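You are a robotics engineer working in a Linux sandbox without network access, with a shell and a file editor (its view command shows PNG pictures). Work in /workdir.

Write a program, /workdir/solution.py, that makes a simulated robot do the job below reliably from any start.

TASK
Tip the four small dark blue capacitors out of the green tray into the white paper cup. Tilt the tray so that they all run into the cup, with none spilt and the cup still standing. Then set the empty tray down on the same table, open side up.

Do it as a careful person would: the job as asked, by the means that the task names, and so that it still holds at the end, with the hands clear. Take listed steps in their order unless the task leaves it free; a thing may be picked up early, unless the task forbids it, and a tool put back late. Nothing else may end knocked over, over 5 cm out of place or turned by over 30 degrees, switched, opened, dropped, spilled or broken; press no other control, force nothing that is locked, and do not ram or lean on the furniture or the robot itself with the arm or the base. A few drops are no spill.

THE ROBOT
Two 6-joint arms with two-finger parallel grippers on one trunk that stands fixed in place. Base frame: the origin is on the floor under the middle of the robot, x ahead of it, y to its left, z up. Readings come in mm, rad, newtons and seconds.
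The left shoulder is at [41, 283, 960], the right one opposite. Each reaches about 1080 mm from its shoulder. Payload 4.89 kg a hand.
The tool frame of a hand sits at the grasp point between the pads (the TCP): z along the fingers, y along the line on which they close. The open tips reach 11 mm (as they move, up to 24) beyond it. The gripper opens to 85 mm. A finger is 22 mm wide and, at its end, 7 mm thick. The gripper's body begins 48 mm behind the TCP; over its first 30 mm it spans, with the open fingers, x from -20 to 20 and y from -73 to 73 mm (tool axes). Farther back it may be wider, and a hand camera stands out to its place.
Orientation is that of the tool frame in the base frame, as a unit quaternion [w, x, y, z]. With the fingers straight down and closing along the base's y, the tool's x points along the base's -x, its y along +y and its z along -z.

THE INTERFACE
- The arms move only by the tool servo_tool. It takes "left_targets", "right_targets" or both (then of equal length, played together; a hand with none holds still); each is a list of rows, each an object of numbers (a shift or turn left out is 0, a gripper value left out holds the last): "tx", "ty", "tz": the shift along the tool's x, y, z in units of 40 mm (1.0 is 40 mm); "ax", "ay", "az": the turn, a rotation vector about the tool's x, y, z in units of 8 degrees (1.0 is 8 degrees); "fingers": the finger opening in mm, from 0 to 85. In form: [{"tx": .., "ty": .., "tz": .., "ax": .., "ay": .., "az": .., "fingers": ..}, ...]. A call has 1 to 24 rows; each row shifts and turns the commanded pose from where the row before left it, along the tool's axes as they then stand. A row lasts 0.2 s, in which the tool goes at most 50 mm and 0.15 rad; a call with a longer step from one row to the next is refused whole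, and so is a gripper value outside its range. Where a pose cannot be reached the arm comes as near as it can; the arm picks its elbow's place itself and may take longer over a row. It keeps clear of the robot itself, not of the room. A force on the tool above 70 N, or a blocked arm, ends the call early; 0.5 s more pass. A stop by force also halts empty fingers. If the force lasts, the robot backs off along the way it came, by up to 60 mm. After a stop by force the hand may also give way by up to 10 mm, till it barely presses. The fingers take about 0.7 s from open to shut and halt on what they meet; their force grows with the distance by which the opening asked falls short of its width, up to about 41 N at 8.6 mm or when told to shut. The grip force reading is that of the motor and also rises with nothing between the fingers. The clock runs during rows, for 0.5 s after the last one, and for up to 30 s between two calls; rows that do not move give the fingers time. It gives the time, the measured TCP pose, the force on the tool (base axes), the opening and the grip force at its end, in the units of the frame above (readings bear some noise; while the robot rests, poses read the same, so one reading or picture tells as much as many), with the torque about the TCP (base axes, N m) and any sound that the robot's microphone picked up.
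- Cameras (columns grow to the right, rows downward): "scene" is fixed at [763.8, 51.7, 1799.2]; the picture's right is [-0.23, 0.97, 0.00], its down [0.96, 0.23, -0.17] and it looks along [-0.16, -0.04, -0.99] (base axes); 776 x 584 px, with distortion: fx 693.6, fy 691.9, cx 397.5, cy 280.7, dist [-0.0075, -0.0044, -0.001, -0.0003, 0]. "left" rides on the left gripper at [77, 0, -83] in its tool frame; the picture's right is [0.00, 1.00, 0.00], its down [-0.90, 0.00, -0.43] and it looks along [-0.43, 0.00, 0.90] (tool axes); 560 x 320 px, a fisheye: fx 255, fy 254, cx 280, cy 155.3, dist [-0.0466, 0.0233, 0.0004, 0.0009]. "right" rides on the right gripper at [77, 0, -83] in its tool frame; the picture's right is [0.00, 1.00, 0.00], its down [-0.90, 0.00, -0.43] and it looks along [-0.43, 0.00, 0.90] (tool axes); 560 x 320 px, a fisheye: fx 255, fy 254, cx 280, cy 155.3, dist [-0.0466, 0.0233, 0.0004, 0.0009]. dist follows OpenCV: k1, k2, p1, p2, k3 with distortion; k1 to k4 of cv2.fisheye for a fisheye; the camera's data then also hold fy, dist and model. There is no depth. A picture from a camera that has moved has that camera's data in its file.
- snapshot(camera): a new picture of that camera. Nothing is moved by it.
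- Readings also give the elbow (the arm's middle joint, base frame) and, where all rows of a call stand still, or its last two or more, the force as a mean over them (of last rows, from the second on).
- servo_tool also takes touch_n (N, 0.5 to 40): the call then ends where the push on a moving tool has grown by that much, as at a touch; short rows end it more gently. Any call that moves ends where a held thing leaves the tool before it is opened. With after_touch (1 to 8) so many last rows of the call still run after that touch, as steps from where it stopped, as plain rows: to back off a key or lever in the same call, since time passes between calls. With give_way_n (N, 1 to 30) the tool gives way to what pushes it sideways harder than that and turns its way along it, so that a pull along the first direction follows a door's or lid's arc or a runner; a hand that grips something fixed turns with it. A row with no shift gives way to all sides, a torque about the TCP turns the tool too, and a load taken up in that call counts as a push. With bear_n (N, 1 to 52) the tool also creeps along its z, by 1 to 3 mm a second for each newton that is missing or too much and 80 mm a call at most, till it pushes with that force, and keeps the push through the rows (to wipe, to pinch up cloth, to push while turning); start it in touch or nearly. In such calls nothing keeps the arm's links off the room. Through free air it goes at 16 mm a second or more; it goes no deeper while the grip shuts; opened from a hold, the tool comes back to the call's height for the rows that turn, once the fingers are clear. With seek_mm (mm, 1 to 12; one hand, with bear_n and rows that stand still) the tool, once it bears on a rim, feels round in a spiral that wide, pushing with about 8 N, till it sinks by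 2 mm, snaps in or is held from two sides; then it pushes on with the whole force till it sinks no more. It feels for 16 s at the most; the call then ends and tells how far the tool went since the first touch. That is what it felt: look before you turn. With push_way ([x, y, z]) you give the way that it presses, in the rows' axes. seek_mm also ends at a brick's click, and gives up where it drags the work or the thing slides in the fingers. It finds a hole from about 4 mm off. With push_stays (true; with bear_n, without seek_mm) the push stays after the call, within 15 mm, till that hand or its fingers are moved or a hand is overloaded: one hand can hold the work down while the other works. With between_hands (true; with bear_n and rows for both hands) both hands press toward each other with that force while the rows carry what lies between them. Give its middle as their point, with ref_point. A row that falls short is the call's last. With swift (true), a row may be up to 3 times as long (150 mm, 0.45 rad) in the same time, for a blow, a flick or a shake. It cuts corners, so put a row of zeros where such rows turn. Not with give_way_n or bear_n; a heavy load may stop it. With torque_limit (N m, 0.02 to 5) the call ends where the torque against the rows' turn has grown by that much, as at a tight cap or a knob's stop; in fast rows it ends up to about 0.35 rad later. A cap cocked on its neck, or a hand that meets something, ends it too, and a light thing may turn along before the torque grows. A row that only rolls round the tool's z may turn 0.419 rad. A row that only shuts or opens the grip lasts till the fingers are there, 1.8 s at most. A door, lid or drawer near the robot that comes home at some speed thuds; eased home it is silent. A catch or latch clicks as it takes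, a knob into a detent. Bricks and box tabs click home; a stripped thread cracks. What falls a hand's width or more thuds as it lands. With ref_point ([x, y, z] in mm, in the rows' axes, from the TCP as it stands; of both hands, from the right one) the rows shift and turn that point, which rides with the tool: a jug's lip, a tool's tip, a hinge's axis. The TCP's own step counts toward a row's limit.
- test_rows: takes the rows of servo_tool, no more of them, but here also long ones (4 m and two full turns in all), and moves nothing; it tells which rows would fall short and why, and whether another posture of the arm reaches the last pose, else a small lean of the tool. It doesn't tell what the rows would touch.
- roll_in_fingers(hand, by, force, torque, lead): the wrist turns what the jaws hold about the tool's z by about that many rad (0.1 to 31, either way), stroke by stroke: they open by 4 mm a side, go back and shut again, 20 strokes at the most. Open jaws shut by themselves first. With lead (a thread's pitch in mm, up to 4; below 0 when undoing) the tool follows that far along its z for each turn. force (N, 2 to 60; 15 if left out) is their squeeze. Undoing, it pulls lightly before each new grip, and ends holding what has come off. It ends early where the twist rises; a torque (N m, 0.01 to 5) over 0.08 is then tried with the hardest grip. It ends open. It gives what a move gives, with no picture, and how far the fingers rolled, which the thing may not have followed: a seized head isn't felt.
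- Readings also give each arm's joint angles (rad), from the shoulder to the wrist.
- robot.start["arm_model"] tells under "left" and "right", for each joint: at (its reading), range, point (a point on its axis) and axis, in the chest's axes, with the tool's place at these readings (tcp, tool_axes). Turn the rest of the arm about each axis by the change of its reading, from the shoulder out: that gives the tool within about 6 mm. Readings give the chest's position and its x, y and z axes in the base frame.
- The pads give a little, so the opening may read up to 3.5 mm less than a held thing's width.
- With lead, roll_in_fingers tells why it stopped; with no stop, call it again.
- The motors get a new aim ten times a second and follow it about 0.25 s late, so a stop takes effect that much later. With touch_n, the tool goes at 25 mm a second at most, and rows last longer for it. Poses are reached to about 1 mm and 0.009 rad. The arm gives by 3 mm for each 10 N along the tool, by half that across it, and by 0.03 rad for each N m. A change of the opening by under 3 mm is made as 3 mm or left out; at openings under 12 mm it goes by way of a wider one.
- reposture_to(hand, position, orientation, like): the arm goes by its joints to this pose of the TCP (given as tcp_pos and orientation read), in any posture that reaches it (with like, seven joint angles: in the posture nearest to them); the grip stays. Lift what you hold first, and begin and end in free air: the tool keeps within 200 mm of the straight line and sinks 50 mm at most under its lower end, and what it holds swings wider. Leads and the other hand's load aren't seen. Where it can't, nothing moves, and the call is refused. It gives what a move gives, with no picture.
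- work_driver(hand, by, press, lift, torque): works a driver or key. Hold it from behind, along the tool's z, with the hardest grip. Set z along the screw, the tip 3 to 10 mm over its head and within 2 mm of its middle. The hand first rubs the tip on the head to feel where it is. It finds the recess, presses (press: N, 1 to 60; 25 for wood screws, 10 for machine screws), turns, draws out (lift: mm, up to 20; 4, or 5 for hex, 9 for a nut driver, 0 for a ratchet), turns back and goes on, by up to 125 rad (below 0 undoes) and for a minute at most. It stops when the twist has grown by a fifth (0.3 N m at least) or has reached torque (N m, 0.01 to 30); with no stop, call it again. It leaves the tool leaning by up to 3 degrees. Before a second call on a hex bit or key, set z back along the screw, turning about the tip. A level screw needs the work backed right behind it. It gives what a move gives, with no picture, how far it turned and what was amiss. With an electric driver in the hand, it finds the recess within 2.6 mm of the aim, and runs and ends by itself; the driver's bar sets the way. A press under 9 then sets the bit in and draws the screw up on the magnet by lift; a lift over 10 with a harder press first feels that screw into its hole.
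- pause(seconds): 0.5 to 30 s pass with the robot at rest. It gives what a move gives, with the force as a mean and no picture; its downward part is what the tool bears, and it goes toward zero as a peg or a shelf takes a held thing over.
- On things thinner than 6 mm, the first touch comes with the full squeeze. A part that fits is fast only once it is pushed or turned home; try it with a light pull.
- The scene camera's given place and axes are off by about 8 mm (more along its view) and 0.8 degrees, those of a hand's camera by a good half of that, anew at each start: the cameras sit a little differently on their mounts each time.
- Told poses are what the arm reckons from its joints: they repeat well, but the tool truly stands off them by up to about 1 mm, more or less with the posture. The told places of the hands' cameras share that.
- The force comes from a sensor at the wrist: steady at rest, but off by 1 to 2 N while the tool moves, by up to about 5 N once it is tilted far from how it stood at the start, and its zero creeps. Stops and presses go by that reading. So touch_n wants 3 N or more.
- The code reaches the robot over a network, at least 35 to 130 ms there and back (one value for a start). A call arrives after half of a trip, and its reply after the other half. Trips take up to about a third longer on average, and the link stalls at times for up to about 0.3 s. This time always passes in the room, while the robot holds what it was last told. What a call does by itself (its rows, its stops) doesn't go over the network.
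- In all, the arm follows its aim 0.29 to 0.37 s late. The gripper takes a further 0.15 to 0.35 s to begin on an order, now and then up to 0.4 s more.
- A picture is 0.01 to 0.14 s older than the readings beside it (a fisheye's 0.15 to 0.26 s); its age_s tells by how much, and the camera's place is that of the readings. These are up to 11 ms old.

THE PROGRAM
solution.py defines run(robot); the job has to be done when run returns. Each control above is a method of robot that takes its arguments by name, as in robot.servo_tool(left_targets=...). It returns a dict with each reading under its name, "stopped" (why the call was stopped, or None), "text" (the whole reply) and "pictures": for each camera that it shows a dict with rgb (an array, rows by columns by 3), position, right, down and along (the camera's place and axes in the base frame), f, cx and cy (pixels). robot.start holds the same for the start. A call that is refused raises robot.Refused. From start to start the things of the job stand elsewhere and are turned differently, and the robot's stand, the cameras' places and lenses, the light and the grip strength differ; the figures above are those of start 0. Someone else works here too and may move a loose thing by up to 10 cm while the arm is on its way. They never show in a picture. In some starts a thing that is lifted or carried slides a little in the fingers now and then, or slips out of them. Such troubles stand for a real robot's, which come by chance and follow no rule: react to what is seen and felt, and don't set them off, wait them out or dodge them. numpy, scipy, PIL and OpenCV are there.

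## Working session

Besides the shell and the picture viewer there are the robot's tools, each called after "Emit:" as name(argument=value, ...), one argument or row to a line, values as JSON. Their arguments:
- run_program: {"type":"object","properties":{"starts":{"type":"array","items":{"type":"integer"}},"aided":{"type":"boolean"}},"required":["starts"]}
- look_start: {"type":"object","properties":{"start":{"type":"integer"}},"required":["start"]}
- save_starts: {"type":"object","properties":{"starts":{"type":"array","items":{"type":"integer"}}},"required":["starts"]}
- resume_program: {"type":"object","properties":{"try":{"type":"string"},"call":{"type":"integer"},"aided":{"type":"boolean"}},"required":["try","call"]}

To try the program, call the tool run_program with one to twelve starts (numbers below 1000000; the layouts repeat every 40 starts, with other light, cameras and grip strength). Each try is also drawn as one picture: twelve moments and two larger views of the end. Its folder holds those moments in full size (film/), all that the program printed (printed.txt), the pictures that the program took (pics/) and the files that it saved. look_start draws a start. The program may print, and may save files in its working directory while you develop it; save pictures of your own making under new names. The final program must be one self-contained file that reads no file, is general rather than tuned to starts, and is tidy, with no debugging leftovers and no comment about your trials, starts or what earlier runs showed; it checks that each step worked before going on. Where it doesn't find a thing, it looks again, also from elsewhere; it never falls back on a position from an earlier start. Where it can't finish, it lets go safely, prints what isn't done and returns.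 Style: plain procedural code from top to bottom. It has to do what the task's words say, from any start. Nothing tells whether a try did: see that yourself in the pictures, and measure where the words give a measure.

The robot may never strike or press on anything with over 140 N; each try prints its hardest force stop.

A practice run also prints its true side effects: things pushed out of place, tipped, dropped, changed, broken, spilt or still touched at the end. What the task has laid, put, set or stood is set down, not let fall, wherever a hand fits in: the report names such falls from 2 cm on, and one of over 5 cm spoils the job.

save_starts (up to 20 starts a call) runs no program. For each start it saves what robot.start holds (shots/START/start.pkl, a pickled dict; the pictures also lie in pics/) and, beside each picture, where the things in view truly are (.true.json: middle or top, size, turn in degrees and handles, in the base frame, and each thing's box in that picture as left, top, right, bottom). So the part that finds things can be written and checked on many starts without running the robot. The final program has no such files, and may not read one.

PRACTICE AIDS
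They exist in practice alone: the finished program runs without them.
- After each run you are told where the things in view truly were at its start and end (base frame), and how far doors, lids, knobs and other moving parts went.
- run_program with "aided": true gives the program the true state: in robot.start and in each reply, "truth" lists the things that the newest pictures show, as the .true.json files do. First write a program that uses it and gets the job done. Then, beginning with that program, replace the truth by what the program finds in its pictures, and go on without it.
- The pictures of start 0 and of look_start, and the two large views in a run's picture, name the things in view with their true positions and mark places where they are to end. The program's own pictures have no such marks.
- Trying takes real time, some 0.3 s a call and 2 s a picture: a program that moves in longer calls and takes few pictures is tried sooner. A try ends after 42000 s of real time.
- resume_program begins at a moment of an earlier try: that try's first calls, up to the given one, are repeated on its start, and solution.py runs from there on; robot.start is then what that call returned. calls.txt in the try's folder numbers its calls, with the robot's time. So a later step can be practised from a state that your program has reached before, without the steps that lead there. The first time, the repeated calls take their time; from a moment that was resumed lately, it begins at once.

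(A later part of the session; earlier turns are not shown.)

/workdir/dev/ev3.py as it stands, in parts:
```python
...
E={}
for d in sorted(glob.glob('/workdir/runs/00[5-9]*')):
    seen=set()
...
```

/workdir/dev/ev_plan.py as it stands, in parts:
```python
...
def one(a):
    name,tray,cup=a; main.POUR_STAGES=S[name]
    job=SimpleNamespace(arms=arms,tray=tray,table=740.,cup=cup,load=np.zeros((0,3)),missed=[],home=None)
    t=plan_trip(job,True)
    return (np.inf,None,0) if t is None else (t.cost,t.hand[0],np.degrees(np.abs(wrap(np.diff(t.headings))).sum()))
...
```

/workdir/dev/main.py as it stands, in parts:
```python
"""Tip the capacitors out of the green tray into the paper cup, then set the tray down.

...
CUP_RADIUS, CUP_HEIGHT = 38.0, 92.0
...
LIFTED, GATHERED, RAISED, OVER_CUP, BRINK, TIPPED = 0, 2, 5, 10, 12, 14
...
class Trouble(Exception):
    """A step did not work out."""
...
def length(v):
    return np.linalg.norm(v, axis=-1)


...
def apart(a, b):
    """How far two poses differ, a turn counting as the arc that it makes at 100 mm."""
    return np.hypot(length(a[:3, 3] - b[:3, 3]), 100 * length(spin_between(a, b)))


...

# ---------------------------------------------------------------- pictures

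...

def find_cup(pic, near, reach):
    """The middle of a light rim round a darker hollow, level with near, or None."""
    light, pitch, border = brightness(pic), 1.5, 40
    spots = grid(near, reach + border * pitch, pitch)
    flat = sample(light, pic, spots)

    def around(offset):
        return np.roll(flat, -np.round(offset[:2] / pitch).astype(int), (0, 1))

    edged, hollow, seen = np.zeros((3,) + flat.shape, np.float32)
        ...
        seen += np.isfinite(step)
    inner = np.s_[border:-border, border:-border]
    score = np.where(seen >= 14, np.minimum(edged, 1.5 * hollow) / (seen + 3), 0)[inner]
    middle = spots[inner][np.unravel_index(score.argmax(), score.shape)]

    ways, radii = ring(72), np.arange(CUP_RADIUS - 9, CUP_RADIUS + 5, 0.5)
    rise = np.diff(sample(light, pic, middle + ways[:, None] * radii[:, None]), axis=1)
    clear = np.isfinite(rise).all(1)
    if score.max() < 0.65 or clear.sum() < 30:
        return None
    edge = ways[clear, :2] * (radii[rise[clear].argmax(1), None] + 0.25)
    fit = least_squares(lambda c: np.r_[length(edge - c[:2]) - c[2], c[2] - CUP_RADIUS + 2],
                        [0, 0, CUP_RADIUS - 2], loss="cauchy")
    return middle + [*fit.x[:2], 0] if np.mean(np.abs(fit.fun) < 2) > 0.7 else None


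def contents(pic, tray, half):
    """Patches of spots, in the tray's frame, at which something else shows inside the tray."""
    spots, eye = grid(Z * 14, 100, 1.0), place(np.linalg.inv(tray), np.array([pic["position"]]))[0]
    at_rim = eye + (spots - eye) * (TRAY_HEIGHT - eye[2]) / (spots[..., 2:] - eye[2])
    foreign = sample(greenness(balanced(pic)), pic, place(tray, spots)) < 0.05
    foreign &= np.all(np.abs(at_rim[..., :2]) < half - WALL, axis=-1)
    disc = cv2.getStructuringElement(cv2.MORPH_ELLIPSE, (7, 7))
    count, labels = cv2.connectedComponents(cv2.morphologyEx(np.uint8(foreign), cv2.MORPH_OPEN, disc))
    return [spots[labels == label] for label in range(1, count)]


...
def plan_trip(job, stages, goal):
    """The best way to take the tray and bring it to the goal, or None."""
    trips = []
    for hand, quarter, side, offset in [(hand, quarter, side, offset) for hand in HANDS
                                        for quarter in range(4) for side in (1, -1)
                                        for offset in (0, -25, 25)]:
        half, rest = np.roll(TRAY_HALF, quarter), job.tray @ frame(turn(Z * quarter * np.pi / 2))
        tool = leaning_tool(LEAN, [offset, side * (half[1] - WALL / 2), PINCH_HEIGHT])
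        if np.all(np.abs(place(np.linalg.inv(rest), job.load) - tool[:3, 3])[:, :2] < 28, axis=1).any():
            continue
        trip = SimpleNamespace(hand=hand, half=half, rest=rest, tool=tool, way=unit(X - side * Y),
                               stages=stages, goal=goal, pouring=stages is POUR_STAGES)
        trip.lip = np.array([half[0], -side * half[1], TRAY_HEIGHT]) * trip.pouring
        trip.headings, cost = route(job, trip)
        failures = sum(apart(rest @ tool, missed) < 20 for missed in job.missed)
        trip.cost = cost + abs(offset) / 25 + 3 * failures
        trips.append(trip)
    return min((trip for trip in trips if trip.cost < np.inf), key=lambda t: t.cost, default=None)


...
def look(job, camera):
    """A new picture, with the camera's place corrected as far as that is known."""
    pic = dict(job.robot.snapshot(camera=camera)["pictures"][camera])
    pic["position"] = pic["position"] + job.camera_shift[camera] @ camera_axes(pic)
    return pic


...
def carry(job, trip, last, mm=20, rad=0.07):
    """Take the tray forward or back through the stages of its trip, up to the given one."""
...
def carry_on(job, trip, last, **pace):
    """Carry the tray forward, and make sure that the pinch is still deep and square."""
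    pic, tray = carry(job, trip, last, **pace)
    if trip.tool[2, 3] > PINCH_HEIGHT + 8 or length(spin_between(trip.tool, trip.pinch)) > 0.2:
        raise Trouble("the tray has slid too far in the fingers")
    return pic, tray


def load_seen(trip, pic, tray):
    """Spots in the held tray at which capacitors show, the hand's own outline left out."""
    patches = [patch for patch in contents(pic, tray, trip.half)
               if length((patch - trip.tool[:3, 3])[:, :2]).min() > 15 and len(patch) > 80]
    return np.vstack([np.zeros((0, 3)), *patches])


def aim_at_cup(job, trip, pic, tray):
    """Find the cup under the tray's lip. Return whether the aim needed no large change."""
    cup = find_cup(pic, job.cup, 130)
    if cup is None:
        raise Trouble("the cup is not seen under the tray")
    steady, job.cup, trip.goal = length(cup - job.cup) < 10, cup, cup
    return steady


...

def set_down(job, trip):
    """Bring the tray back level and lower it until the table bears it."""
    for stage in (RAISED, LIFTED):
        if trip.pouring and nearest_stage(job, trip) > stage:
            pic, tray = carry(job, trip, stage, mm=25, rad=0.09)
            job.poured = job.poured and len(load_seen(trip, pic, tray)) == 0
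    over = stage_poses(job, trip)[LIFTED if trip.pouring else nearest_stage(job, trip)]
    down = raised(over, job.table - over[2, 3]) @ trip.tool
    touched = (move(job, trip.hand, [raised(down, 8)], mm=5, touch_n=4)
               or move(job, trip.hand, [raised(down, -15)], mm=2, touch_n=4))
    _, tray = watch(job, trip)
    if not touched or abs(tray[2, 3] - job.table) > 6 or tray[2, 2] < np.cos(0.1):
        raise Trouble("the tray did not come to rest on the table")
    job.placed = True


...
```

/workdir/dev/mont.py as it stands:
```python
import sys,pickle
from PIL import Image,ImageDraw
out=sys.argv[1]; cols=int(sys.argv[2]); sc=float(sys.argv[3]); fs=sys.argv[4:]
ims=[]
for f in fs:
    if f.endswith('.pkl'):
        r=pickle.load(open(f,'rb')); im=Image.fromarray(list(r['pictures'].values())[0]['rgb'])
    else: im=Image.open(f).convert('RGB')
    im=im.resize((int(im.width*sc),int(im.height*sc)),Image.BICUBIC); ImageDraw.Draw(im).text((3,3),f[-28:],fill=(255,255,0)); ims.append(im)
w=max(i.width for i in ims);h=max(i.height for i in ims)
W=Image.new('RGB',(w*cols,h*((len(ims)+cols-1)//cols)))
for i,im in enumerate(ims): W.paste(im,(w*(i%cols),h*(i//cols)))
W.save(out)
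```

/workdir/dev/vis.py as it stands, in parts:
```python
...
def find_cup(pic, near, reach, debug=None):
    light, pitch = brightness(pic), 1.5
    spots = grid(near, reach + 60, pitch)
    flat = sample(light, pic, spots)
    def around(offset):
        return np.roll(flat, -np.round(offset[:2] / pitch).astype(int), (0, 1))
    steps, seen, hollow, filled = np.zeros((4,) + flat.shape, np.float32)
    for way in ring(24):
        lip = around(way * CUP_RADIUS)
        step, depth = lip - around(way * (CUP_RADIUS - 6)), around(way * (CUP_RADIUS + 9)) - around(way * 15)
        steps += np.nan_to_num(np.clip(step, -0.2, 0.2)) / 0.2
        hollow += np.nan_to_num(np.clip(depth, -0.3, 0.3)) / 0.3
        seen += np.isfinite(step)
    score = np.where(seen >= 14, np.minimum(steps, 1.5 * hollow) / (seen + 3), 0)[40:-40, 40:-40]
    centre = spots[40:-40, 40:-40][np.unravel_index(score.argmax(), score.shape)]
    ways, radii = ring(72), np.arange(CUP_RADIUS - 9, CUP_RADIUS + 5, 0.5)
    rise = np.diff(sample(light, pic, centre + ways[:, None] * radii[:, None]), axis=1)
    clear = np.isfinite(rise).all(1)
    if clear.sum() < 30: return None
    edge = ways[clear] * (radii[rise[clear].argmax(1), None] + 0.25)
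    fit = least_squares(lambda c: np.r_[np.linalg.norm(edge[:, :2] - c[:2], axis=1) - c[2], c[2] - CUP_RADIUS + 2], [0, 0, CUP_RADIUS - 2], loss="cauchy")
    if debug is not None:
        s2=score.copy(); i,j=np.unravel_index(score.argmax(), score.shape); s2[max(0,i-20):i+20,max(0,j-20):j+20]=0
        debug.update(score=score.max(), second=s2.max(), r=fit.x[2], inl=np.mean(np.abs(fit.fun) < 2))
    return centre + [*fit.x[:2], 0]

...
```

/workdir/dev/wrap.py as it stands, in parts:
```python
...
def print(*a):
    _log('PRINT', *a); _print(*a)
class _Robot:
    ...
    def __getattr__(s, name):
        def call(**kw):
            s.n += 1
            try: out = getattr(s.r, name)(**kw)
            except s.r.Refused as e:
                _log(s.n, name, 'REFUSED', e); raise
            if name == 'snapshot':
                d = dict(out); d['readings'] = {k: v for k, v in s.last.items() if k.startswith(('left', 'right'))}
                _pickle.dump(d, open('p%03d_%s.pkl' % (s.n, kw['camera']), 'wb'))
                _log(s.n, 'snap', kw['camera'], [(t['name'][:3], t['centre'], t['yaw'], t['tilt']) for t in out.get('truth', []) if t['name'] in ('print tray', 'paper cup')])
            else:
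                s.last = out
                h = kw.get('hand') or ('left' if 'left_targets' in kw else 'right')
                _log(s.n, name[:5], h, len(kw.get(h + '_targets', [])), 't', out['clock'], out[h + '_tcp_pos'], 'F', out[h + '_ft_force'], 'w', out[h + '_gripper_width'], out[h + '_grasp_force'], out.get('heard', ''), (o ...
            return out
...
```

```bash
cd /workdir/dev; cat > score.py <<'EOF'
import sys,glob,pickle,re,numpy as np
for d in sys.argv[1:]:
    fs=sorted(glob.glob(d+'/p*.pkl')); L=open(d+'/log.txt').read()
    T=pickle.load(open(fs[-1],'rb')).get('truth',[]); T0=pickle.load(open(fs[0],'rb')).get('truth',[])
    g=lambda T,n:[t for t in T if t['name']==n]
    cup,tray,caps=g(T,'paper cup'),g(T,'print tray'),g(T,'capacitor')
    o=d.split('/')[-1]
    if cup and tray:
        c=np.array(cup[0]['centre']); n=sum(np.hypot(*(np.array(k['centre'])-c)[:2])<30 for k in caps)
        o+=' in %d/%d cup tilt %s moved %.0f tray tilt %s z %.0f'%(n,len(caps),cup[0]['tilt'],np.hypot(*(c-g(T0,'paper cup')[0]['centre'])[:2]),tray[0]['tilt'],tray[0]['centre'][2])
    ev=[]; last=None; tipped=False
    for l in L.split('\n'):
        m=re.match(r"\d+ snap \w+ \[\('pri', \[(.*?)\], (.*?), (.*?)\)",l)
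        if m: last=m.group(3)
        if 'left the tool' in l or re.search(r'servo .* w 0\.0 ',l): ev.append('lost z%s after tilt %s'%(re.search(r't [\d.]+ \[.*?, .*?, (.*?)\]',l).group(1),last))
        if l.startswith('PRINT') and 'left the' not in l and 'Done.' not in l: ev.append(l[6:].split(': ')[-1][:40])
    print(o,re.findall(r'strays (.*)',L)[-1][:60],ev)
EOF
python score.py ../runs/008*
cat > ev4.py <<'EOF'
import main,re,pickle,glob,sys
from main import *
src=open('main.py').read(); a=src.index('def find_cup'); b=src.index('def contents')
exec(src[a:b].replace("    if score.max() < 0.65 or clear.sum() < 30:\n        return None","    if clear.sum()<10: return (score.max(),0,clear.sum(),99)").replace("return middle + [*fit.x[:2], 0] if np.mean(np.abs(fit.fun) < 2) > 0.7 else None","return score.max(),np.mean(np.abs(fit.fun) < 2),clear.sum(),length((middle+[*fit.x[:2],0]-near)[:2])"))
np.set_printoptions(suppress=True,linewidth=220,precision=2)
E={}
for d in sorted(glob.glob('/workdir/runs/00[5-9]*')):
    for f in sorted(glob.glob(d+'/p*.pkl')):
        r=pickle.load(open(f,'rb')); h=list(r['pictures'])[0]; pic=r['pictures'][h]
        t=[t for t in r['truth'] if t['name']=='print tray']; c=[t for t in r['truth'] if t['name']=='paper cup']
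        if not t or not c: continue
        k='scene' if h=='scene' else 'over' if 74<t[0]['tilt']<86 else 'brink' if 94<t[0]['tilt']<106 else None
        if k: E.setdefault(k,[]).append(find_cup(pic,np.array(c[0]['centre'])+46*Z,60))
for k,e in E.items(): e=np.array(e); print(k,len(e),'min',e.min(0),'p10',np.percentile(e,10,axis=0),'med',np.median(e,0),'max',e.max(0))
EOF
python ev4.py
```

```text
008_start1 in 4/4 cup tilt 0 moved 10 tray tilt 0 z 755 [] ['lost z841.2 after tilt 0', 'the tray has slid too far in the fingers']
008_start40 in 4/4 cup tilt 0 moved 4 tray tilt 0 z 755 [] []
008_start41 in 4/4 cup tilt 0 moved 1 tray tilt 0 z 755 [] []
008_start42 in 4/4 cup tilt 0 moved 6 tray tilt 0 z 755 [] []
008_start43 in 4/4 cup tilt 0 moved 10 tray tilt 0 z 755 [] []
008_start44 in 4/4 cup tilt 0 moved 3 tray tilt 0 z 755 [] []
008_start45 in 4/4 cup tilt 0 moved 4 tray tilt 0 z 755 [] []
008_start46 in 4/4 cup tilt 0 moved 8 tray tilt 0 z 755 [] ['lost z827.3 after tilt 0', 'the tray has slid too far in the fingers', 'lost z821.6 after tilt 1']
008_start47 in 4/4 cup tilt 0 moved 5 tray tilt 0 z 755 [] []
008_start48 in 4/4 cup tilt 0 moved 8 tray tilt 0 z 755 [] []
008_start49 in 4/4 cup tilt 0 moved 9 tray tilt 0 z 755 [] []
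008_start50 in 4/4 cup tilt 0 moved 7 tray tilt 0 z 755 [] []
scene 142 min [ 0.82  0.73 72.    1.82] p10 [ 0.89  0.84 72.    3.11] med [ 0.89  0.93 72.   13.88] max [ 0.89  1.   72.   27.04]
over 42 min [ 0.77  0.83 53.    1.22] p10 [ 0.82  0.93 55.1   2.12] med [ 0.87  0.97 62.    4.46] max [ 0.89  1.   70.   10.36]
brink 29 min [ 0.71  0.69 53.    1.29] p10 [ 0.76  0.76 58.6   2.05] med [ 0.81  0.8  61.    4.55] max [ 0.88  0.98 63.   14.22]
```

```bash
cd /workdir/dev; python - <<'EOF'
s=open('main.py').read()
s=s.replace('''def find_cup(pic, near, reach):
    """The middle of a light rim round a darker hollow, level with near, or None."""''','''def find_cup(pic, near, reach, likeness=0.73):
    """The middle of a light rim round a darker hollow, level with near, or None."""''')
s=s.replace("    if score.max() < 0.65 or clear.sum() < 30:\n","    if clear.sum() < 30:\n")
s=s.replace("    return middle + [*fit.x[:2], 0] if np.mean(np.abs(fit.fun) < 2) > 0.7 else None\n","    roundness = np.mean(np.abs(fit.fun) < 2)\n    return middle + [*fit.x[:2], 0] if (score.max() + roundness) / 2 > likeness else None\n")
s=s.replace("        trip.lip = np.array([half[0]","        trip.lip = trip.corner = np.array([half[0]")
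a=s.index('def aim_at_cup'); b=s.index('def set_down')
s=s[:a]+'''def aim_lip(job, trip):
    """Bring the gathered capacitors over the cup, just short of the tilt at which they leave."""
    sideways = np.cross(Z, trip.way)
    for _ in range(5):
        pic, tray = carry_on(job, trip, OVER_CUP)
        expected, cup = job.cup, find_cup(pic, job.cup, 130)
        if cup is None:
            raise Trouble("the cup is not seen under the tray")
        job.cup = trip.goal = cup
        if length(cup - expected) > 15:
            continue
        spread = (load_seen(trip, pic, tray) - trip.corner) @ sideways
        if len(spread):
            trip.lip = trip.corner + sideways * np.clip(0.3 * (spread.min() + spread.max()), -10, 10)
        held = trip.tool
        pic, _ = carry_on(job, trip, BRINK, mm=10, rad=0.04)
        cup = find_cup(pic, job.cup, 30, likeness=0.6)
        if cup is not None and length(cup - job.cup) < 12 and apart(held, trip.tool) < 4:
            return
    raise Trouble("the tray's lip does not settle over the cup")


def pour(job, trip):
    """Gather the capacitors in the corner, bring that over the cup and tip them in."""
    job.cup = trip.goal = np.array([*job.cup[:2], job.table + CUP_HEIGHT])
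    carry_on(job, trip, LIFTED, mm=8)
    if (cup := find_cup(look(job, "scene"), job.cup, 130)) is not None:
        job.cup = trip.goal = cup
    carry_on(job, trip, GATHERED, mm=15, rad=0.04)
    carry_on(job, trip, RAISED)
    aim_lip(job, trip)
    pic, tray = carry(job, trip, TIPPED, mm=10, rad=0.02)
    job.poured = not any(length((load_seen(trip, pic, tray) - trip.corner)[:, :2]) < 60)


'''+s[b:]
open('main.py','w').write(s)
EOF
cd ..; cat dev/main.py dev/wrap.py > solution.py; python -c "import ast;ast.parse(open('solution.py').read())"
```

```text
(no output)
```

Emit:
run_program(
  starts=[51,52,53,54,55,56,57,58,59,80,81,82],
  aided=true,
)

```text
start 51: the program ran to its end; ended at 118 s after 74 calls; force stops 0; side effects: none; picture: runs/009_start51/film.png
truly, at the start (base frame, mm): print tray middle [760.0, 170.0, 755.0], turned -90.0 degrees; paper cup middle [779.0, -51.0, 786.0], turned 177.0 degrees; capacitor middle [760.0, 150.0, 755.0], turned 180.0 degrees; capacitor middle [760.0, 190.0, 755.0], turned 180.0 degrees; capacitor middle [780.0, 170.0, 755.0], turned 180.0 degrees; capacitor middle [740.0, 170.0, 755.0], turned 180.0 degrees; third wall-side table top top [995.0, 584.0, 740.0], turned -89.0 degrees
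truly, at the end (base frame, mm): print tray middle [758.0, 170.0, 755.0], turned -91.0 degrees; paper cup middle [774.0, -54.0, 786.0], turned 179.0 degrees; capacitor middle [776.0, -68.0, 759.0], turned 57.0 degrees; capacitor middle [779.0, -39.0, 757.0], turned 109.0 degrees; capacitor middle [789.0, -58.0, 752.0], turned 167.0 degrees; capacitor middle [764.0, -60.0, 752.0], turned 159.0 degrees; third wall-side table top top [995.0, 584.0, 740.0], turned -89.0 degrees
Putting the tray down: the tray has slid too far in the fingers.
Done.

start 52: the program ran to its end; ended at 90 s after 55 calls; force stops 0; side effects: none; picture: runs/009_start52/film.png
truly, at the start (base frame, mm): print tray middle [760.0, 170.0, 755.0], turned -90.0 degrees; paper cup middle [779.0, -51.0, 786.0], turned 177.0 degrees; capacitor middle [760.0, 150.0, 755.0], turned 180.0 degrees; capacitor middle [760.0, 190.0, 755.0], turned 180.0 degrees; capacitor middle [780.0, 170.0, 755.0], turned 180.0 degrees; capacitor middle [740.0, 170.0, 755.0], turned 180.0 degrees; third wall-side table top top [995.0, 584.0, 740.0], turned -89.0 degrees
truly, at the end (base frame, mm): print tray middle [760.0, 172.0, 755.0], turned -98.0 degrees; paper cup middle [770.0, -53.0, 786.0], turned 173.0 degrees; capacitor middle [762.0, -41.0, 752.0], turned -53.0 degrees; capacitor middle [783.0, -61.0, 752.0], turned 132.0 degrees; capacitor middle [760.0, -67.0, 757.0], turned 85.0 degrees; capacitor middle [778.0, -44.0, 752.0], turned 132.0 degrees; third wall-side table top top [995.0, 584.0, 740.0], turned -89.0 degrees
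Looking again: the tray has left the fingers.
Done.

start 53: the program ran to its end; ended at 63 s after 38 calls; force stops 0; side effects: none; picture: runs/009_start53/film.png
truly, at the start (base frame, mm): print tray middle [710.0, 120.0, 755.0], turned -90.0 degrees; paper cup middle [729.0, -101.0, 786.0], turned 177.0 degrees; capacitor middle [710.0, 100.0, 755.0], turned 180.0 degrees; capacitor middle [710.0, 140.0, 755.0], turned 180.0 degrees; capacitor middle [730.0, 120.0, 755.0], turned 180.0 degrees; capacitor middle [690.0, 120.0, 755.0], turned 180.0 degrees; third wall-side table top top [945.0, 534.0, 740.0], turned -89.0 degrees; mini camera middle [808.0, -455.0, 749.0], turned -81.0 degrees
truly, at the end (base frame, mm): print tray middle [713.0, 121.0, 755.0], turned -90.0 degrees; paper cup middle [726.0, -103.0, 786.0], turned 177.0 degrees; capacitor middle [733.0, -114.0, 752.0], turned 99.0 degrees; capacitor middle [712.0, -107.0, 757.0], turned 51.0 degrees; capacitor middle [730.0, -91.0, 752.0], turned -40.0 degrees; capacitor middle [738.0, -96.0, 761.0], turned 149.0 degrees; third wall-side table top top [945.0, 534.0, 740.0], turned -89.0 degrees
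Done.

start 54: the program ran to its end; ended at 77 s after 46 calls; force stops 0; side effects: none; picture: runs/009_start54/film.png
truly, at the start (base frame, mm): print tray middle [760.0, 120.0, 755.0], turned -90.0 degrees; paper cup middle [779.0, -101.0, 786.0], turned 177.0 degrees; capacitor middle [760.0, 100.0, 755.0], turned 180.0 degrees; capacitor middle [760.0, 140.0, 755.0], turned 180.0 degrees; capacitor middle [780.0, 120.0, 755.0], turned 180.0 degrees; capacitor middle [740.0, 120.0, 755.0], turned 180.0 degrees; third wall-side table top top [995.0, 534.0, 740.0], turned -89.0 degrees
truly, at the end (base frame, mm): print tray middle [764.0, 120.0, 755.0], turned -90.0 degrees; paper cup middle [779.0, -102.0, 786.0], turned 177.0 degrees; capacitor middle [648.0, -78.0, 747.0], turned -76.0 degrees; capacitor middle [674.0, -28.0, 747.0], turned -80.0 degrees; capacitor middle [832.0, -2.0, 747.0], turned 96.0 degrees; capacitor middle [848.0, -59.0, 747.0], turned 81.0 degrees; third wall-side table top top [995.0, 534.0, 740.0], turned -89.0 degrees
Not done: something lies spilt beside the cup.

start 55: the program ran to its end; ended at 69 s after 44 calls; force stops 0; side effects: none; picture: runs/009_start55/film.png
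truly, at the start (base frame, mm): print tray middle [760.0, 220.0, 755.0], turned -90.0 degrees; paper cup middle [779.0, -1.0, 786.0], turned 177.0 degrees; capacitor middle [760.0, 200.0, 755.0], turned 180.0 degrees; capacitor middle [760.0, 240.0, 755.0], turned 180.0 degrees; capacitor middle [780.0, 220.0, 755.0], turned 180.0 degrees; capacitor middle [740.0, 220.0, 755.0], turned 180.0 degrees; third wall-side table top top [995.0, 634.0, 740.0], turned -89.0 degrees
truly, at the end (base frame, mm): print tray middle [760.0, 215.0, 755.0], turned -91.0 degrees; paper cup middle [776.0, -1.0, 786.0], turned 176.0 degrees; capacitor middle [761.0, 9.0, 774.0], turned -34.0 degrees; capacitor middle [788.0, -5.0, 753.0], turned -45.0 degrees; capacitor middle [765.0, -14.0, 757.0], turned 77.0 degrees; third wall-side table top top [995.0, 634.0, 740.0], turned -89.0 degrees
Done.

start 56: the program ran to its end; ended at 66 s after 40 calls; force stops 0; side effects: none; picture: runs/009_start56/film.png
truly, at the start (base frame, mm): print tray middle [710.0, 170.0, 755.0], turned -90.0 degrees; paper cup middle [729.0, -51.0, 786.0], turned 177.0 degrees; capacitor middle [710.0, 150.0, 755.0], turned 180.0 degrees; capacitor middle [710.0, 190.0, 755.0], turned 180.0 degrees; capacitor middle [730.0, 170.0, 755.0], turned 180.0 degrees; capacitor middle [690.0, 170.0, 755.0], turned 180.0 degrees; third wall-side table top top [945.0, 584.0, 740.0], turned -89.0 degrees
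truly, at the end (base frame, mm): print tray middle [708.0, 168.0, 755.0], turned -90.0 degrees; paper cup middle [729.0, -54.0, 786.0], turned 169.0 degrees; capacitor middle [746.0, -62.0, 759.0], turned -147.0 degrees; capacitor middle [724.0, -54.0, 757.0], turned 37.0 degrees; capacitor middle [724.0, -70.0, 757.0], turned 121.0 degrees; capacitor middle [731.0, -42.0, 757.0], turned 127.0 degrees; third wall-side table top top [945.0, 584.0, 740.0], turned -89.0 degrees
Done.

start 57: the program ran to its end; ended at 68 s after 41 calls; force stops 0; side effects: none; picture: runs/009_start57/film.png
truly, at the start (base frame, mm): print tray middle [810.0, 70.0, 755.0], turned -90.0 degrees; paper cup middle [829.0, -151.0, 786.0], turned 177.0 degrees; capacitor middle [810.0, 50.0, 755.0], turned 180.0 degrees; capacitor middle [810.0, 90.0, 755.0], turned 180.0 degrees; capacitor middle [830.0, 70.0, 755.0], turned 180.0 degrees; capacitor middle [790.0, 70.0, 755.0], turned 180.0 degrees; third wall-side table top top [1045.0, 484.0, 740.0], turned -89.0 degrees
truly, at the end (base frame, mm): print tray middle [814.0, 71.0, 755.0], turned -90.0 degrees; paper cup middle [828.0, -155.0, 786.0], turned 176.0 degrees; capacitor middle [844.0, -164.0, 779.0], turned 12.0 degrees; capacitor middle [842.0, -166.0, 757.0], turned -163.0 degrees; capacitor middle [824.0, -148.0, 757.0], turned 94.0 degrees; capacitor middle [814.0, -165.0, 757.0], turned 153.0 degrees; third wall-side table top top [1045.0, 484.0, 740.0], turned -89.0 degrees
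Done.

start 58: the program ran to its end; ended at 63 s after 38 calls; force stops 0; side effects: none; picture: runs/009_start58/film.png
truly, at the start (base frame, mm): print tray middle [760.0, 20.0, 755.0], turned -90.0 degrees; paper cup middle [779.0, -201.0, 786.0], turned 177.0 degrees; capacitor middle [760.0, 0.0, 755.0], turned 180.0 degrees; capacitor middle [760.0, 40.0, 755.0], turned 180.0 degrees; capacitor middle [780.0, 20.0, 755.0], turned 180.0 degrees; capacitor middle [740.0, 20.0, 755.0], turned 180.0 degrees; third wall-side table top top [995.0, 434.0, 740.0], turned -89.0 degrees
truly, at the end (base frame, mm): print tray middle [763.0, 17.0, 755.0], turned -90.0 degrees; paper cup middle [772.0, -204.0, 786.0], turned 176.0 degrees; capacitor middle [763.0, -212.0, 752.0], turned -67.0 degrees; capacitor middle [755.0, -201.0, 757.0], turned 68.0 degrees; capacitor middle [774.0, -222.0, 757.0], turned 12.0 degrees; capacitor middle [788.0, -205.0, 752.0], turned -4.0 degrees; third wall-side table top top [995.0, 434.0, 740.0], turned -89.0 degrees
Done.

start 59: the program ran to its end; ended at 61 s after 38 calls; force stops 0; side effects: none; picture: runs/009_start59/film.png
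truly, at the start (base frame, mm): print tray middle [860.0, 170.0, 755.0], turned -90.0 degrees; paper cup middle [879.0, -51.0, 786.0], turned 177.0 degrees; capacitor middle [860.0, 150.0, 755.0], turned 180.0 degrees; capacitor middle [860.0, 190.0, 755.0], turned 180.0 degrees; capacitor middle [880.0, 170.0, 755.0], turned 180.0 degrees; capacitor middle [840.0, 170.0, 755.0], turned 180.0 degrees; third wall-side table top top [1095.0, 583.0, 740.0], turned -89.0 degrees
truly, at the end (base frame, mm): print tray middle [864.0, 168.0, 755.0], turned -90.0 degrees; paper cup middle [876.0, -53.0, 786.0], turned 178.0 degrees; capacitor middle [858.0, -50.0, 769.0], turned 125.0 degrees; capacitor middle [869.0, -41.0, 752.0], turned -35.0 degrees; capacitor middle [868.0, -60.0, 752.0], turned 73.0 degrees; capacitor middle [870.0, -70.0, 768.0], turned 167.0 degrees; third wall-side table top top [1095.0, 583.0, 740.0], turned -89.0 degrees
Done.

start 80: the program ran to its end; ended at 63 s after 38 calls; force stops 0; side effects: none; picture: runs/009_start80/film.png
truly, at the start (base frame, mm): print tray middle [810.0, 220.0, 755.0], turned -90.0 degrees; paper cup middle [829.0, -1.0, 786.0], turned 177.0 degrees; capacitor middle [810.0, 200.0, 755.0], turned 180.0 degrees; capacitor middle [810.0, 240.0, 755.0], turned 180.0 degrees; capacitor middle [830.0, 220.0, 755.0], turned 180.0 degrees; capacitor middle [790.0, 220.0, 755.0], turned 180.0 degrees; third wall-side table top top [1045.0, 634.0, 740.0], turned -89.0 degrees
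truly, at the end (base frame, mm): print tray middle [812.0, 224.0, 755.0], turned -91.0 degrees; paper cup middle [818.0, -14.0, 786.0], turned -175.0 degrees; capacitor middle [802.0, -21.0, 757.0], turned 37.0 degrees; capacitor middle [808.0, -5.0, 752.0], turned -24.0 degrees; capacitor middle [833.0, -18.0, 752.0], turned 166.0 degrees; capacitor middle [815.0, -23.0, 757.0], turned 82.0 degrees; third wall-side table top top [1045.0, 634.0, 740.0], turned -89.0 degrees
Done.

start 81: the program ran to its end; ended at 62 s after 38 calls; force stops 0; side effects: none; picture: runs/009_start81/film.png
truly, at the start (base frame, mm): print tray middle [810.0, 170.0, 755.0], turned -90.0 degrees; paper cup middle [829.0, -50.0, 786.0], turned 177.0 degrees; capacitor middle [810.0, 150.0, 755.0], turned -180.0 degrees; capacitor middle [810.0, 190.0, 755.0], turned -180.0 degrees; capacitor middle [830.0, 170.0, 755.0], turned -180.0 degrees; capacitor middle [790.0, 170.0, 755.0], turned -180.0 degrees; third wall-side table top top [1045.0, 584.0, 740.0], turned -89.0 degrees
truly, at the end (base frame, mm): print tray middle [814.0, 171.0, 755.0], turned -91.0 degrees; paper cup middle [828.0, -54.0, 786.0], turned 179.0 degrees; capacitor middle [813.0, -63.0, 757.0], turned 120.0 degrees; capacitor middle [827.0, -42.0, 753.0], turned -128.0 degrees; capacitor middle [812.0, -50.0, 757.0], turned 103.0 degrees; capacitor middle [831.0, -68.0, 757.0], turned 132.0 degrees; third wall-side table top top [1045.0, 584.0, 740.0], turned -89.0 degrees
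Done.

start 82: the program ran to its end; ended at 198 s after 127 calls; force stops 0; side effects: none; picture: runs/009_start82/film.png
truly, at the start (base frame, mm): print tray middle [860.0, 120.0, 755.0], turned -90.0 degrees; paper cup middle [879.0, -101.0, 786.0], turned 177.0 degrees; capacitor middle [860.0, 100.0, 755.0], turned 180.0 degrees; capacitor middle [860.0, 140.0, 755.0], turned 180.0 degrees; capacitor middle [880.0, 120.0, 755.0], turned 180.0 degrees; capacitor middle [840.0, 120.0, 755.0], turned 180.0 degrees; third wall-side table top top [1095.0, 533.0, 740.0], turned -89.0 degrees
truly, at the end (base frame, mm): print tray middle [864.0, 131.0, 755.0], turned -85.0 degrees; paper cup middle [873.0, -95.0, 786.0], turned 176.0 degrees; capacitor middle [877.0, -93.0, 752.0], turned -54.0 degrees; capacitor middle [874.0, -111.0, 752.0], turned -81.0 degrees; capacitor middle [885.0, -103.0, 765.0], turned 13.0 degrees; third wall-side table top top [1095.0, 533.0, 740.0], turned -89.0 degrees
Looking again: the tray has left the fingers.
Looking again: the tray has left the fingers.
Putting the tray down: the tray has slid too far in the fingers.
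Looking again: the tray has left the fingers.
Done.
```

```bash
cd /workdir/dev; python score.py ../runs/009*
```

```text
009_start51 in 4/4 cup tilt 0 moved 6 tray tilt 0 z 755 [] ['the tray has slid too far in the fingers']
009_start52 in 4/4 cup tilt 0 moved 9 tray tilt 0 z 755 [] ['lost z868.7 after tilt 30']
009_start53 in 4/4 cup tilt 0 moved 4 tray tilt 0 z 755 [] []
009_start54 in 0/4 cup tilt 0 moved 1 tray tilt 0 z 755 [array([657.2, -89. , 745.6]), array([682.1, -39.4, 745.6]), ['something lies spilt beside the cup.']
009_start55 in 4/4 cup tilt 0 moved 3 tray tilt 0 z 755 [] []
009_start56 in 4/4 cup tilt 0 moved 3 tray tilt 0 z 755 [] []
009_start57 in 4/4 cup tilt 0 moved 4 tray tilt 0 z 755 [] []
009_start58 in 4/4 cup tilt 0 moved 8 tray tilt 0 z 755 [] []
009_start59 in 4/4 cup tilt 0 moved 4 tray tilt 0 z 755 [] []
009_start80 in 4/4 cup tilt 0 moved 17 tray tilt 0 z 755 [] []
009_start81 in 4/4 cup tilt 0 moved 4 tray tilt 0 z 755 [] []
009_start82 in 4/4 cup tilt 0 moved 8 tray tilt 0 z 755 [] ['lost z841.2 after tilt 0', 'lost z831.4 after tilt 1', 'the tray has slid too far in the fingers', 'lost z830.1 after tilt 0']
```

```bash
cd /workdir; sed -n '/pinch/,$p' runs/009_start54/log.txt | sed -e "s/, ('pap'.*//" -e 's/ F \[[^]]*\]//' | cut -c1-140 | head -50; cd runs/009_start54; python ../../dev/mont.py ../../dev/m.png 3 0.85 $(ls p*left.pkl | sed -n '6,14p')
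```

```text
    pinch table 739.6 shift [3.1 0.  1.6] pinch [ 0.2 63.5 29.8]
14 servo left 4 t 22.2 [826.5, 119.2, 790.1] w 2.8 28.1  
15 snap left [('pri', [763.0, 121.0, 775.0], -90.0, 0)
    watch centre [763.2 119.8 774.8] slide [ 0.2 -0.  -0.1] [-0.3  0.1 -0.4]
16 snap scene [('pri', [763.0, 121.0, 775.0], -90.0, 0)
    find_cup [ 785.2 -107.5  831.6]
17 servo left 17 t 26.7 [813.3, 94.8, 857.7] w 2.8 28.3  
18 snap left [('pri', [764.0, 119.0, 822.0], -101.0, 29)
    watch centre [764.4 118.1 821. ] slide [ 0.5 -0.2  1.6] [-0.3 -1.9 -0.1]
19 servo left 7 t 29.1 [823.4, 79.1, 946.1] w 2.8 28.2  
20 snap left [('pri', [774.0, 104.0, 910.0], -100.0, 30)
    watch centre [774.6 103.  909.2] slide [ 0.2 -0.1  2.2] [-0.2 -1.6 -0. ]
21 servo left 18 t 33.7 [830.9, -120.1, 1014.2] w 2.8 28.6 thud, thud, thud 
22 snap left [('pri', [819.0, -75.0, 967.0], -69.0, 80)
    watch centre [819.2 -75.5 967. ] slide [-0.2 -0.5  4.9] [-0.6 -1.5 -0.3]
    find_cup [ 777.  -100.7  831.6]
    load_seen (0, '')
23 servo left 11 t 36.9 [783.0, -136.6, 984.6] w 2.8 27.9  
24 snap left [('pri', [786.0, -88.0, 939.0], -54.0, 98)
    watch centre [786.7 -87.8 939.3] slide [-5.6 -0.2  5.4] [-0.2 -4.3  0.1]
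    find_cup [777.2 -99.4 831.6]
25 servo left 6 t 39.1 [819.5, -111.5, 1019.5] w 2.8 28.1  
26 snap left [('pri', [808.0, -71.0, 968.0], -68.0, 81)
    watch centre [809.4 -70.4 968.1] slide [-5.6 -0.4  5.5] [-0.3 -4.3  0. ]
    find_cup [ 777.2 -100.2  831.6]
    load_seen (0, '')
27 servo left 11 t 42.4 [779.9, -132.5, 988.1] w 2.8 28.2  
28 snap left [('pri', [784.0, -85.0, 941.0], -52.0, 99)
    watch centre [783.6 -84.8 942.2] slide [-7.4 -0.5  4.4] [ 0.1 -6.2 -0. ]
    find_cup [777.5 -99.4 831.6]
29 servo left 7 t 44.8 [819.7, -109.3, 1020.5] w 2.8 28.2  
30 snap left [('pri', [809.0, -71.0, 967.0], -68.0, 81)
    watch centre [809.  -70.6 967.6] slide [-8.  -0.3  4. ] [-0.5 -6.  -0.1]
    find_cup [ 776.7 -100.   831.6]
    load_seen (0, '')
31 servo left 11 t 48.0 [780.8, -130.4, 990.1] w 2.8 28.8  
32 snap left [('pri', [785.0, -83.0, 943.0], -49.0, 100)
    watch centre [785.5 -82.8 943.8] slide [-8.8 -0.4  4.7] [-0.3 -5.8 -0.2]
    find_cup [ 778.7 -100.1  831.6]
33 servo left 24 t 53.9 [724.8, -162.9, 962.7] w 2.8 28.4  
34 servo left 1 t 54.8 [724.9, -162.8, 962.7] w 2.8 28.7  
35 snap left [('pri', [745.0, -107.0, 932.0], -29.0, 126)
    watch centre [ 744.8 -106.9  932.6] slide [-9.5 -0.4  4.2] [ 0.1 -5.1 -0. ]
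    load_seen (0, '')
36 servo left 24 t 60.6 [822.5, 88.3, 950.8] w 2.8 28.3  
37 snap left [('pri', [773.0, 104.0, 909.0], -100.0, 30)
    watch centre [773.1 103.3 908.7] slide [-9.4 -0.1  3.6] [-0.4 -5.4 -0.3]
    load_seen (0, '')
38 servo left 15 t 64.7 [826.9, 128.8, 793.1] w 2.8 28.4  
39 snap left [('pri', [764.0, 120.0, 775.0], -90.0, 0)
```

View /workdir/dev/m.png

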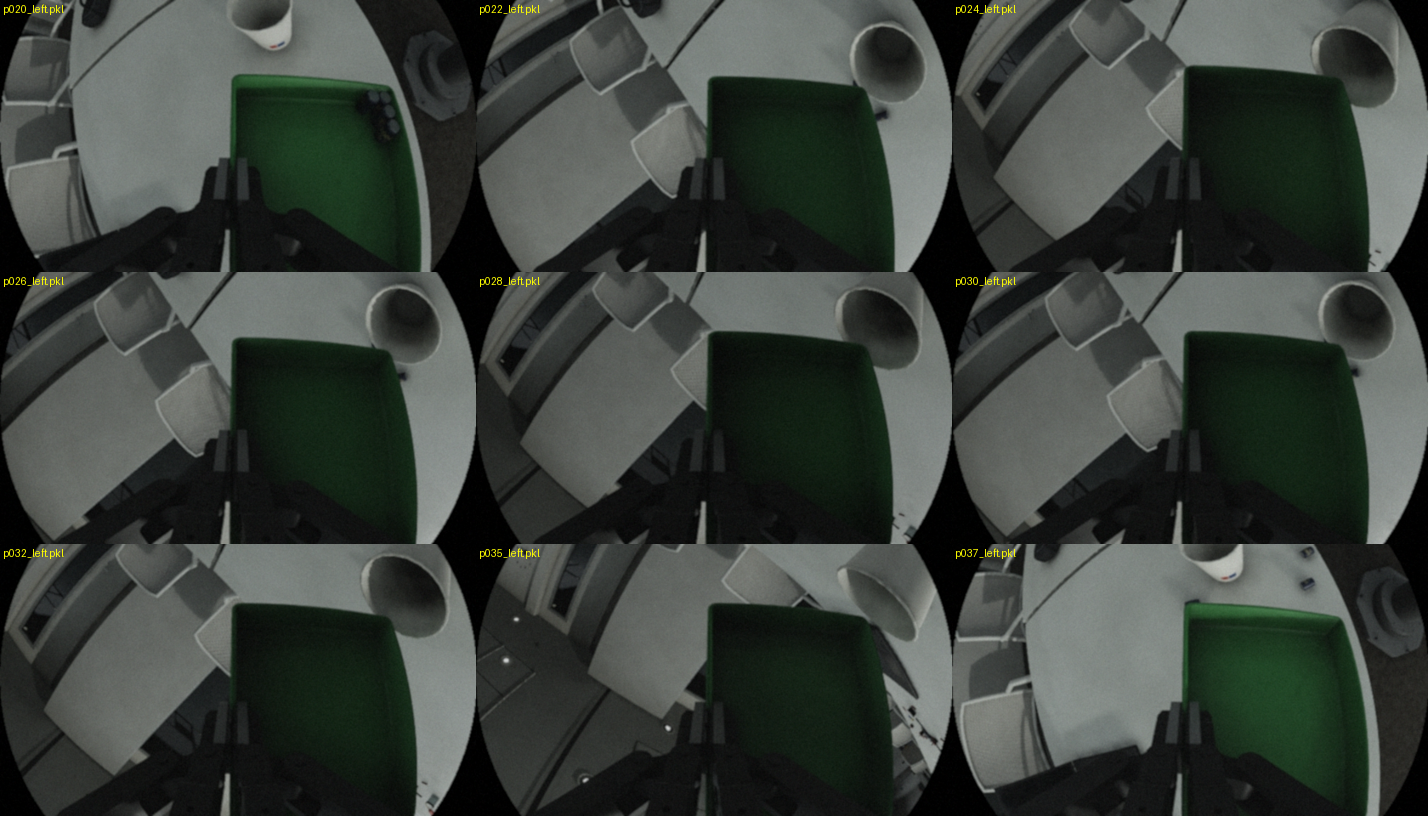

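```bash
cd /workdir/dev; python - <<'EOF'
s=open('ev_plan.py').read()
a=s.index("S={'A'"); b=s.index('def one')
s=s[:a]+'''def mk(g,back):
    return [(0,0,0,20),(15,0,0,20),(g,0,0,20),(g,0,0,50),(g,0,0,80)]+[(g,sh,back,C+15) for sh in(.1,.4,.7,1)]+[(g+6,1,22,C+11)]+[(t,1,18,C+11) for t in(48,60,72,84,98,112,126)]
S={'C30':mk(30,45),'C36':mk(36,40)}
'''+s[b:]
s=s.replace("t=plan_trip(job,True)","t=plan_trip(job,main.POUR_STAGES,cup)")
open('ev_plan.py','w').write(s)
EOF
OMP_NUM_THREADS=1 timeout 550 python ev_plan.py
```

```text
C30 l0.5/37 l0.4/14 l0.4/14 l0.4/7 l0.4/7 r0.5/67 r0.5/67 l0.4/22 l0.4/7 l0.4/7 r0.6/67 r0.5/67 l0.7/59 l0.5/37 l0.4/29 r0.8/67 r1.0/75 r2.5/90 l1.3/74 l0.8/52
   tray 4 0.5 [([922.0, 94.0], [879.0, -151.0]), ([878.0, 61.0], [879.0, -101.0]), ([781.0, -73.0], [829.0, -201.0]), ([807.0, -73.0], [829.0, -201.0])]
   cup 1 0.5 [([860.0, 220.0], [948.0, -70.0])]
C36 l0.5/37 l0.4/14 l0.4/14 l0.4/7 l0.4/7 r0.5/67 r0.5/67 l0.4/22 l0.4/7 l0.4/7 r0.6/67 r0.5/67 l0.7/59 l0.5/37 l0.4/14 r0.8/67 r1.2/75 l2.6/97 l1.3/74 l0.8/52
   tray 4 0.5 [([922.0, 94.0], [879.0, -151.0]), ([878.0, 61.0], [879.0, -101.0]), ([781.0, -73.0], [829.0, -201.0]), ([807.0, -73.0], [829.0, -201.0])]
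   cup 1 0.5 [([860.0, 220.0], [948.0, -70.0])]
```

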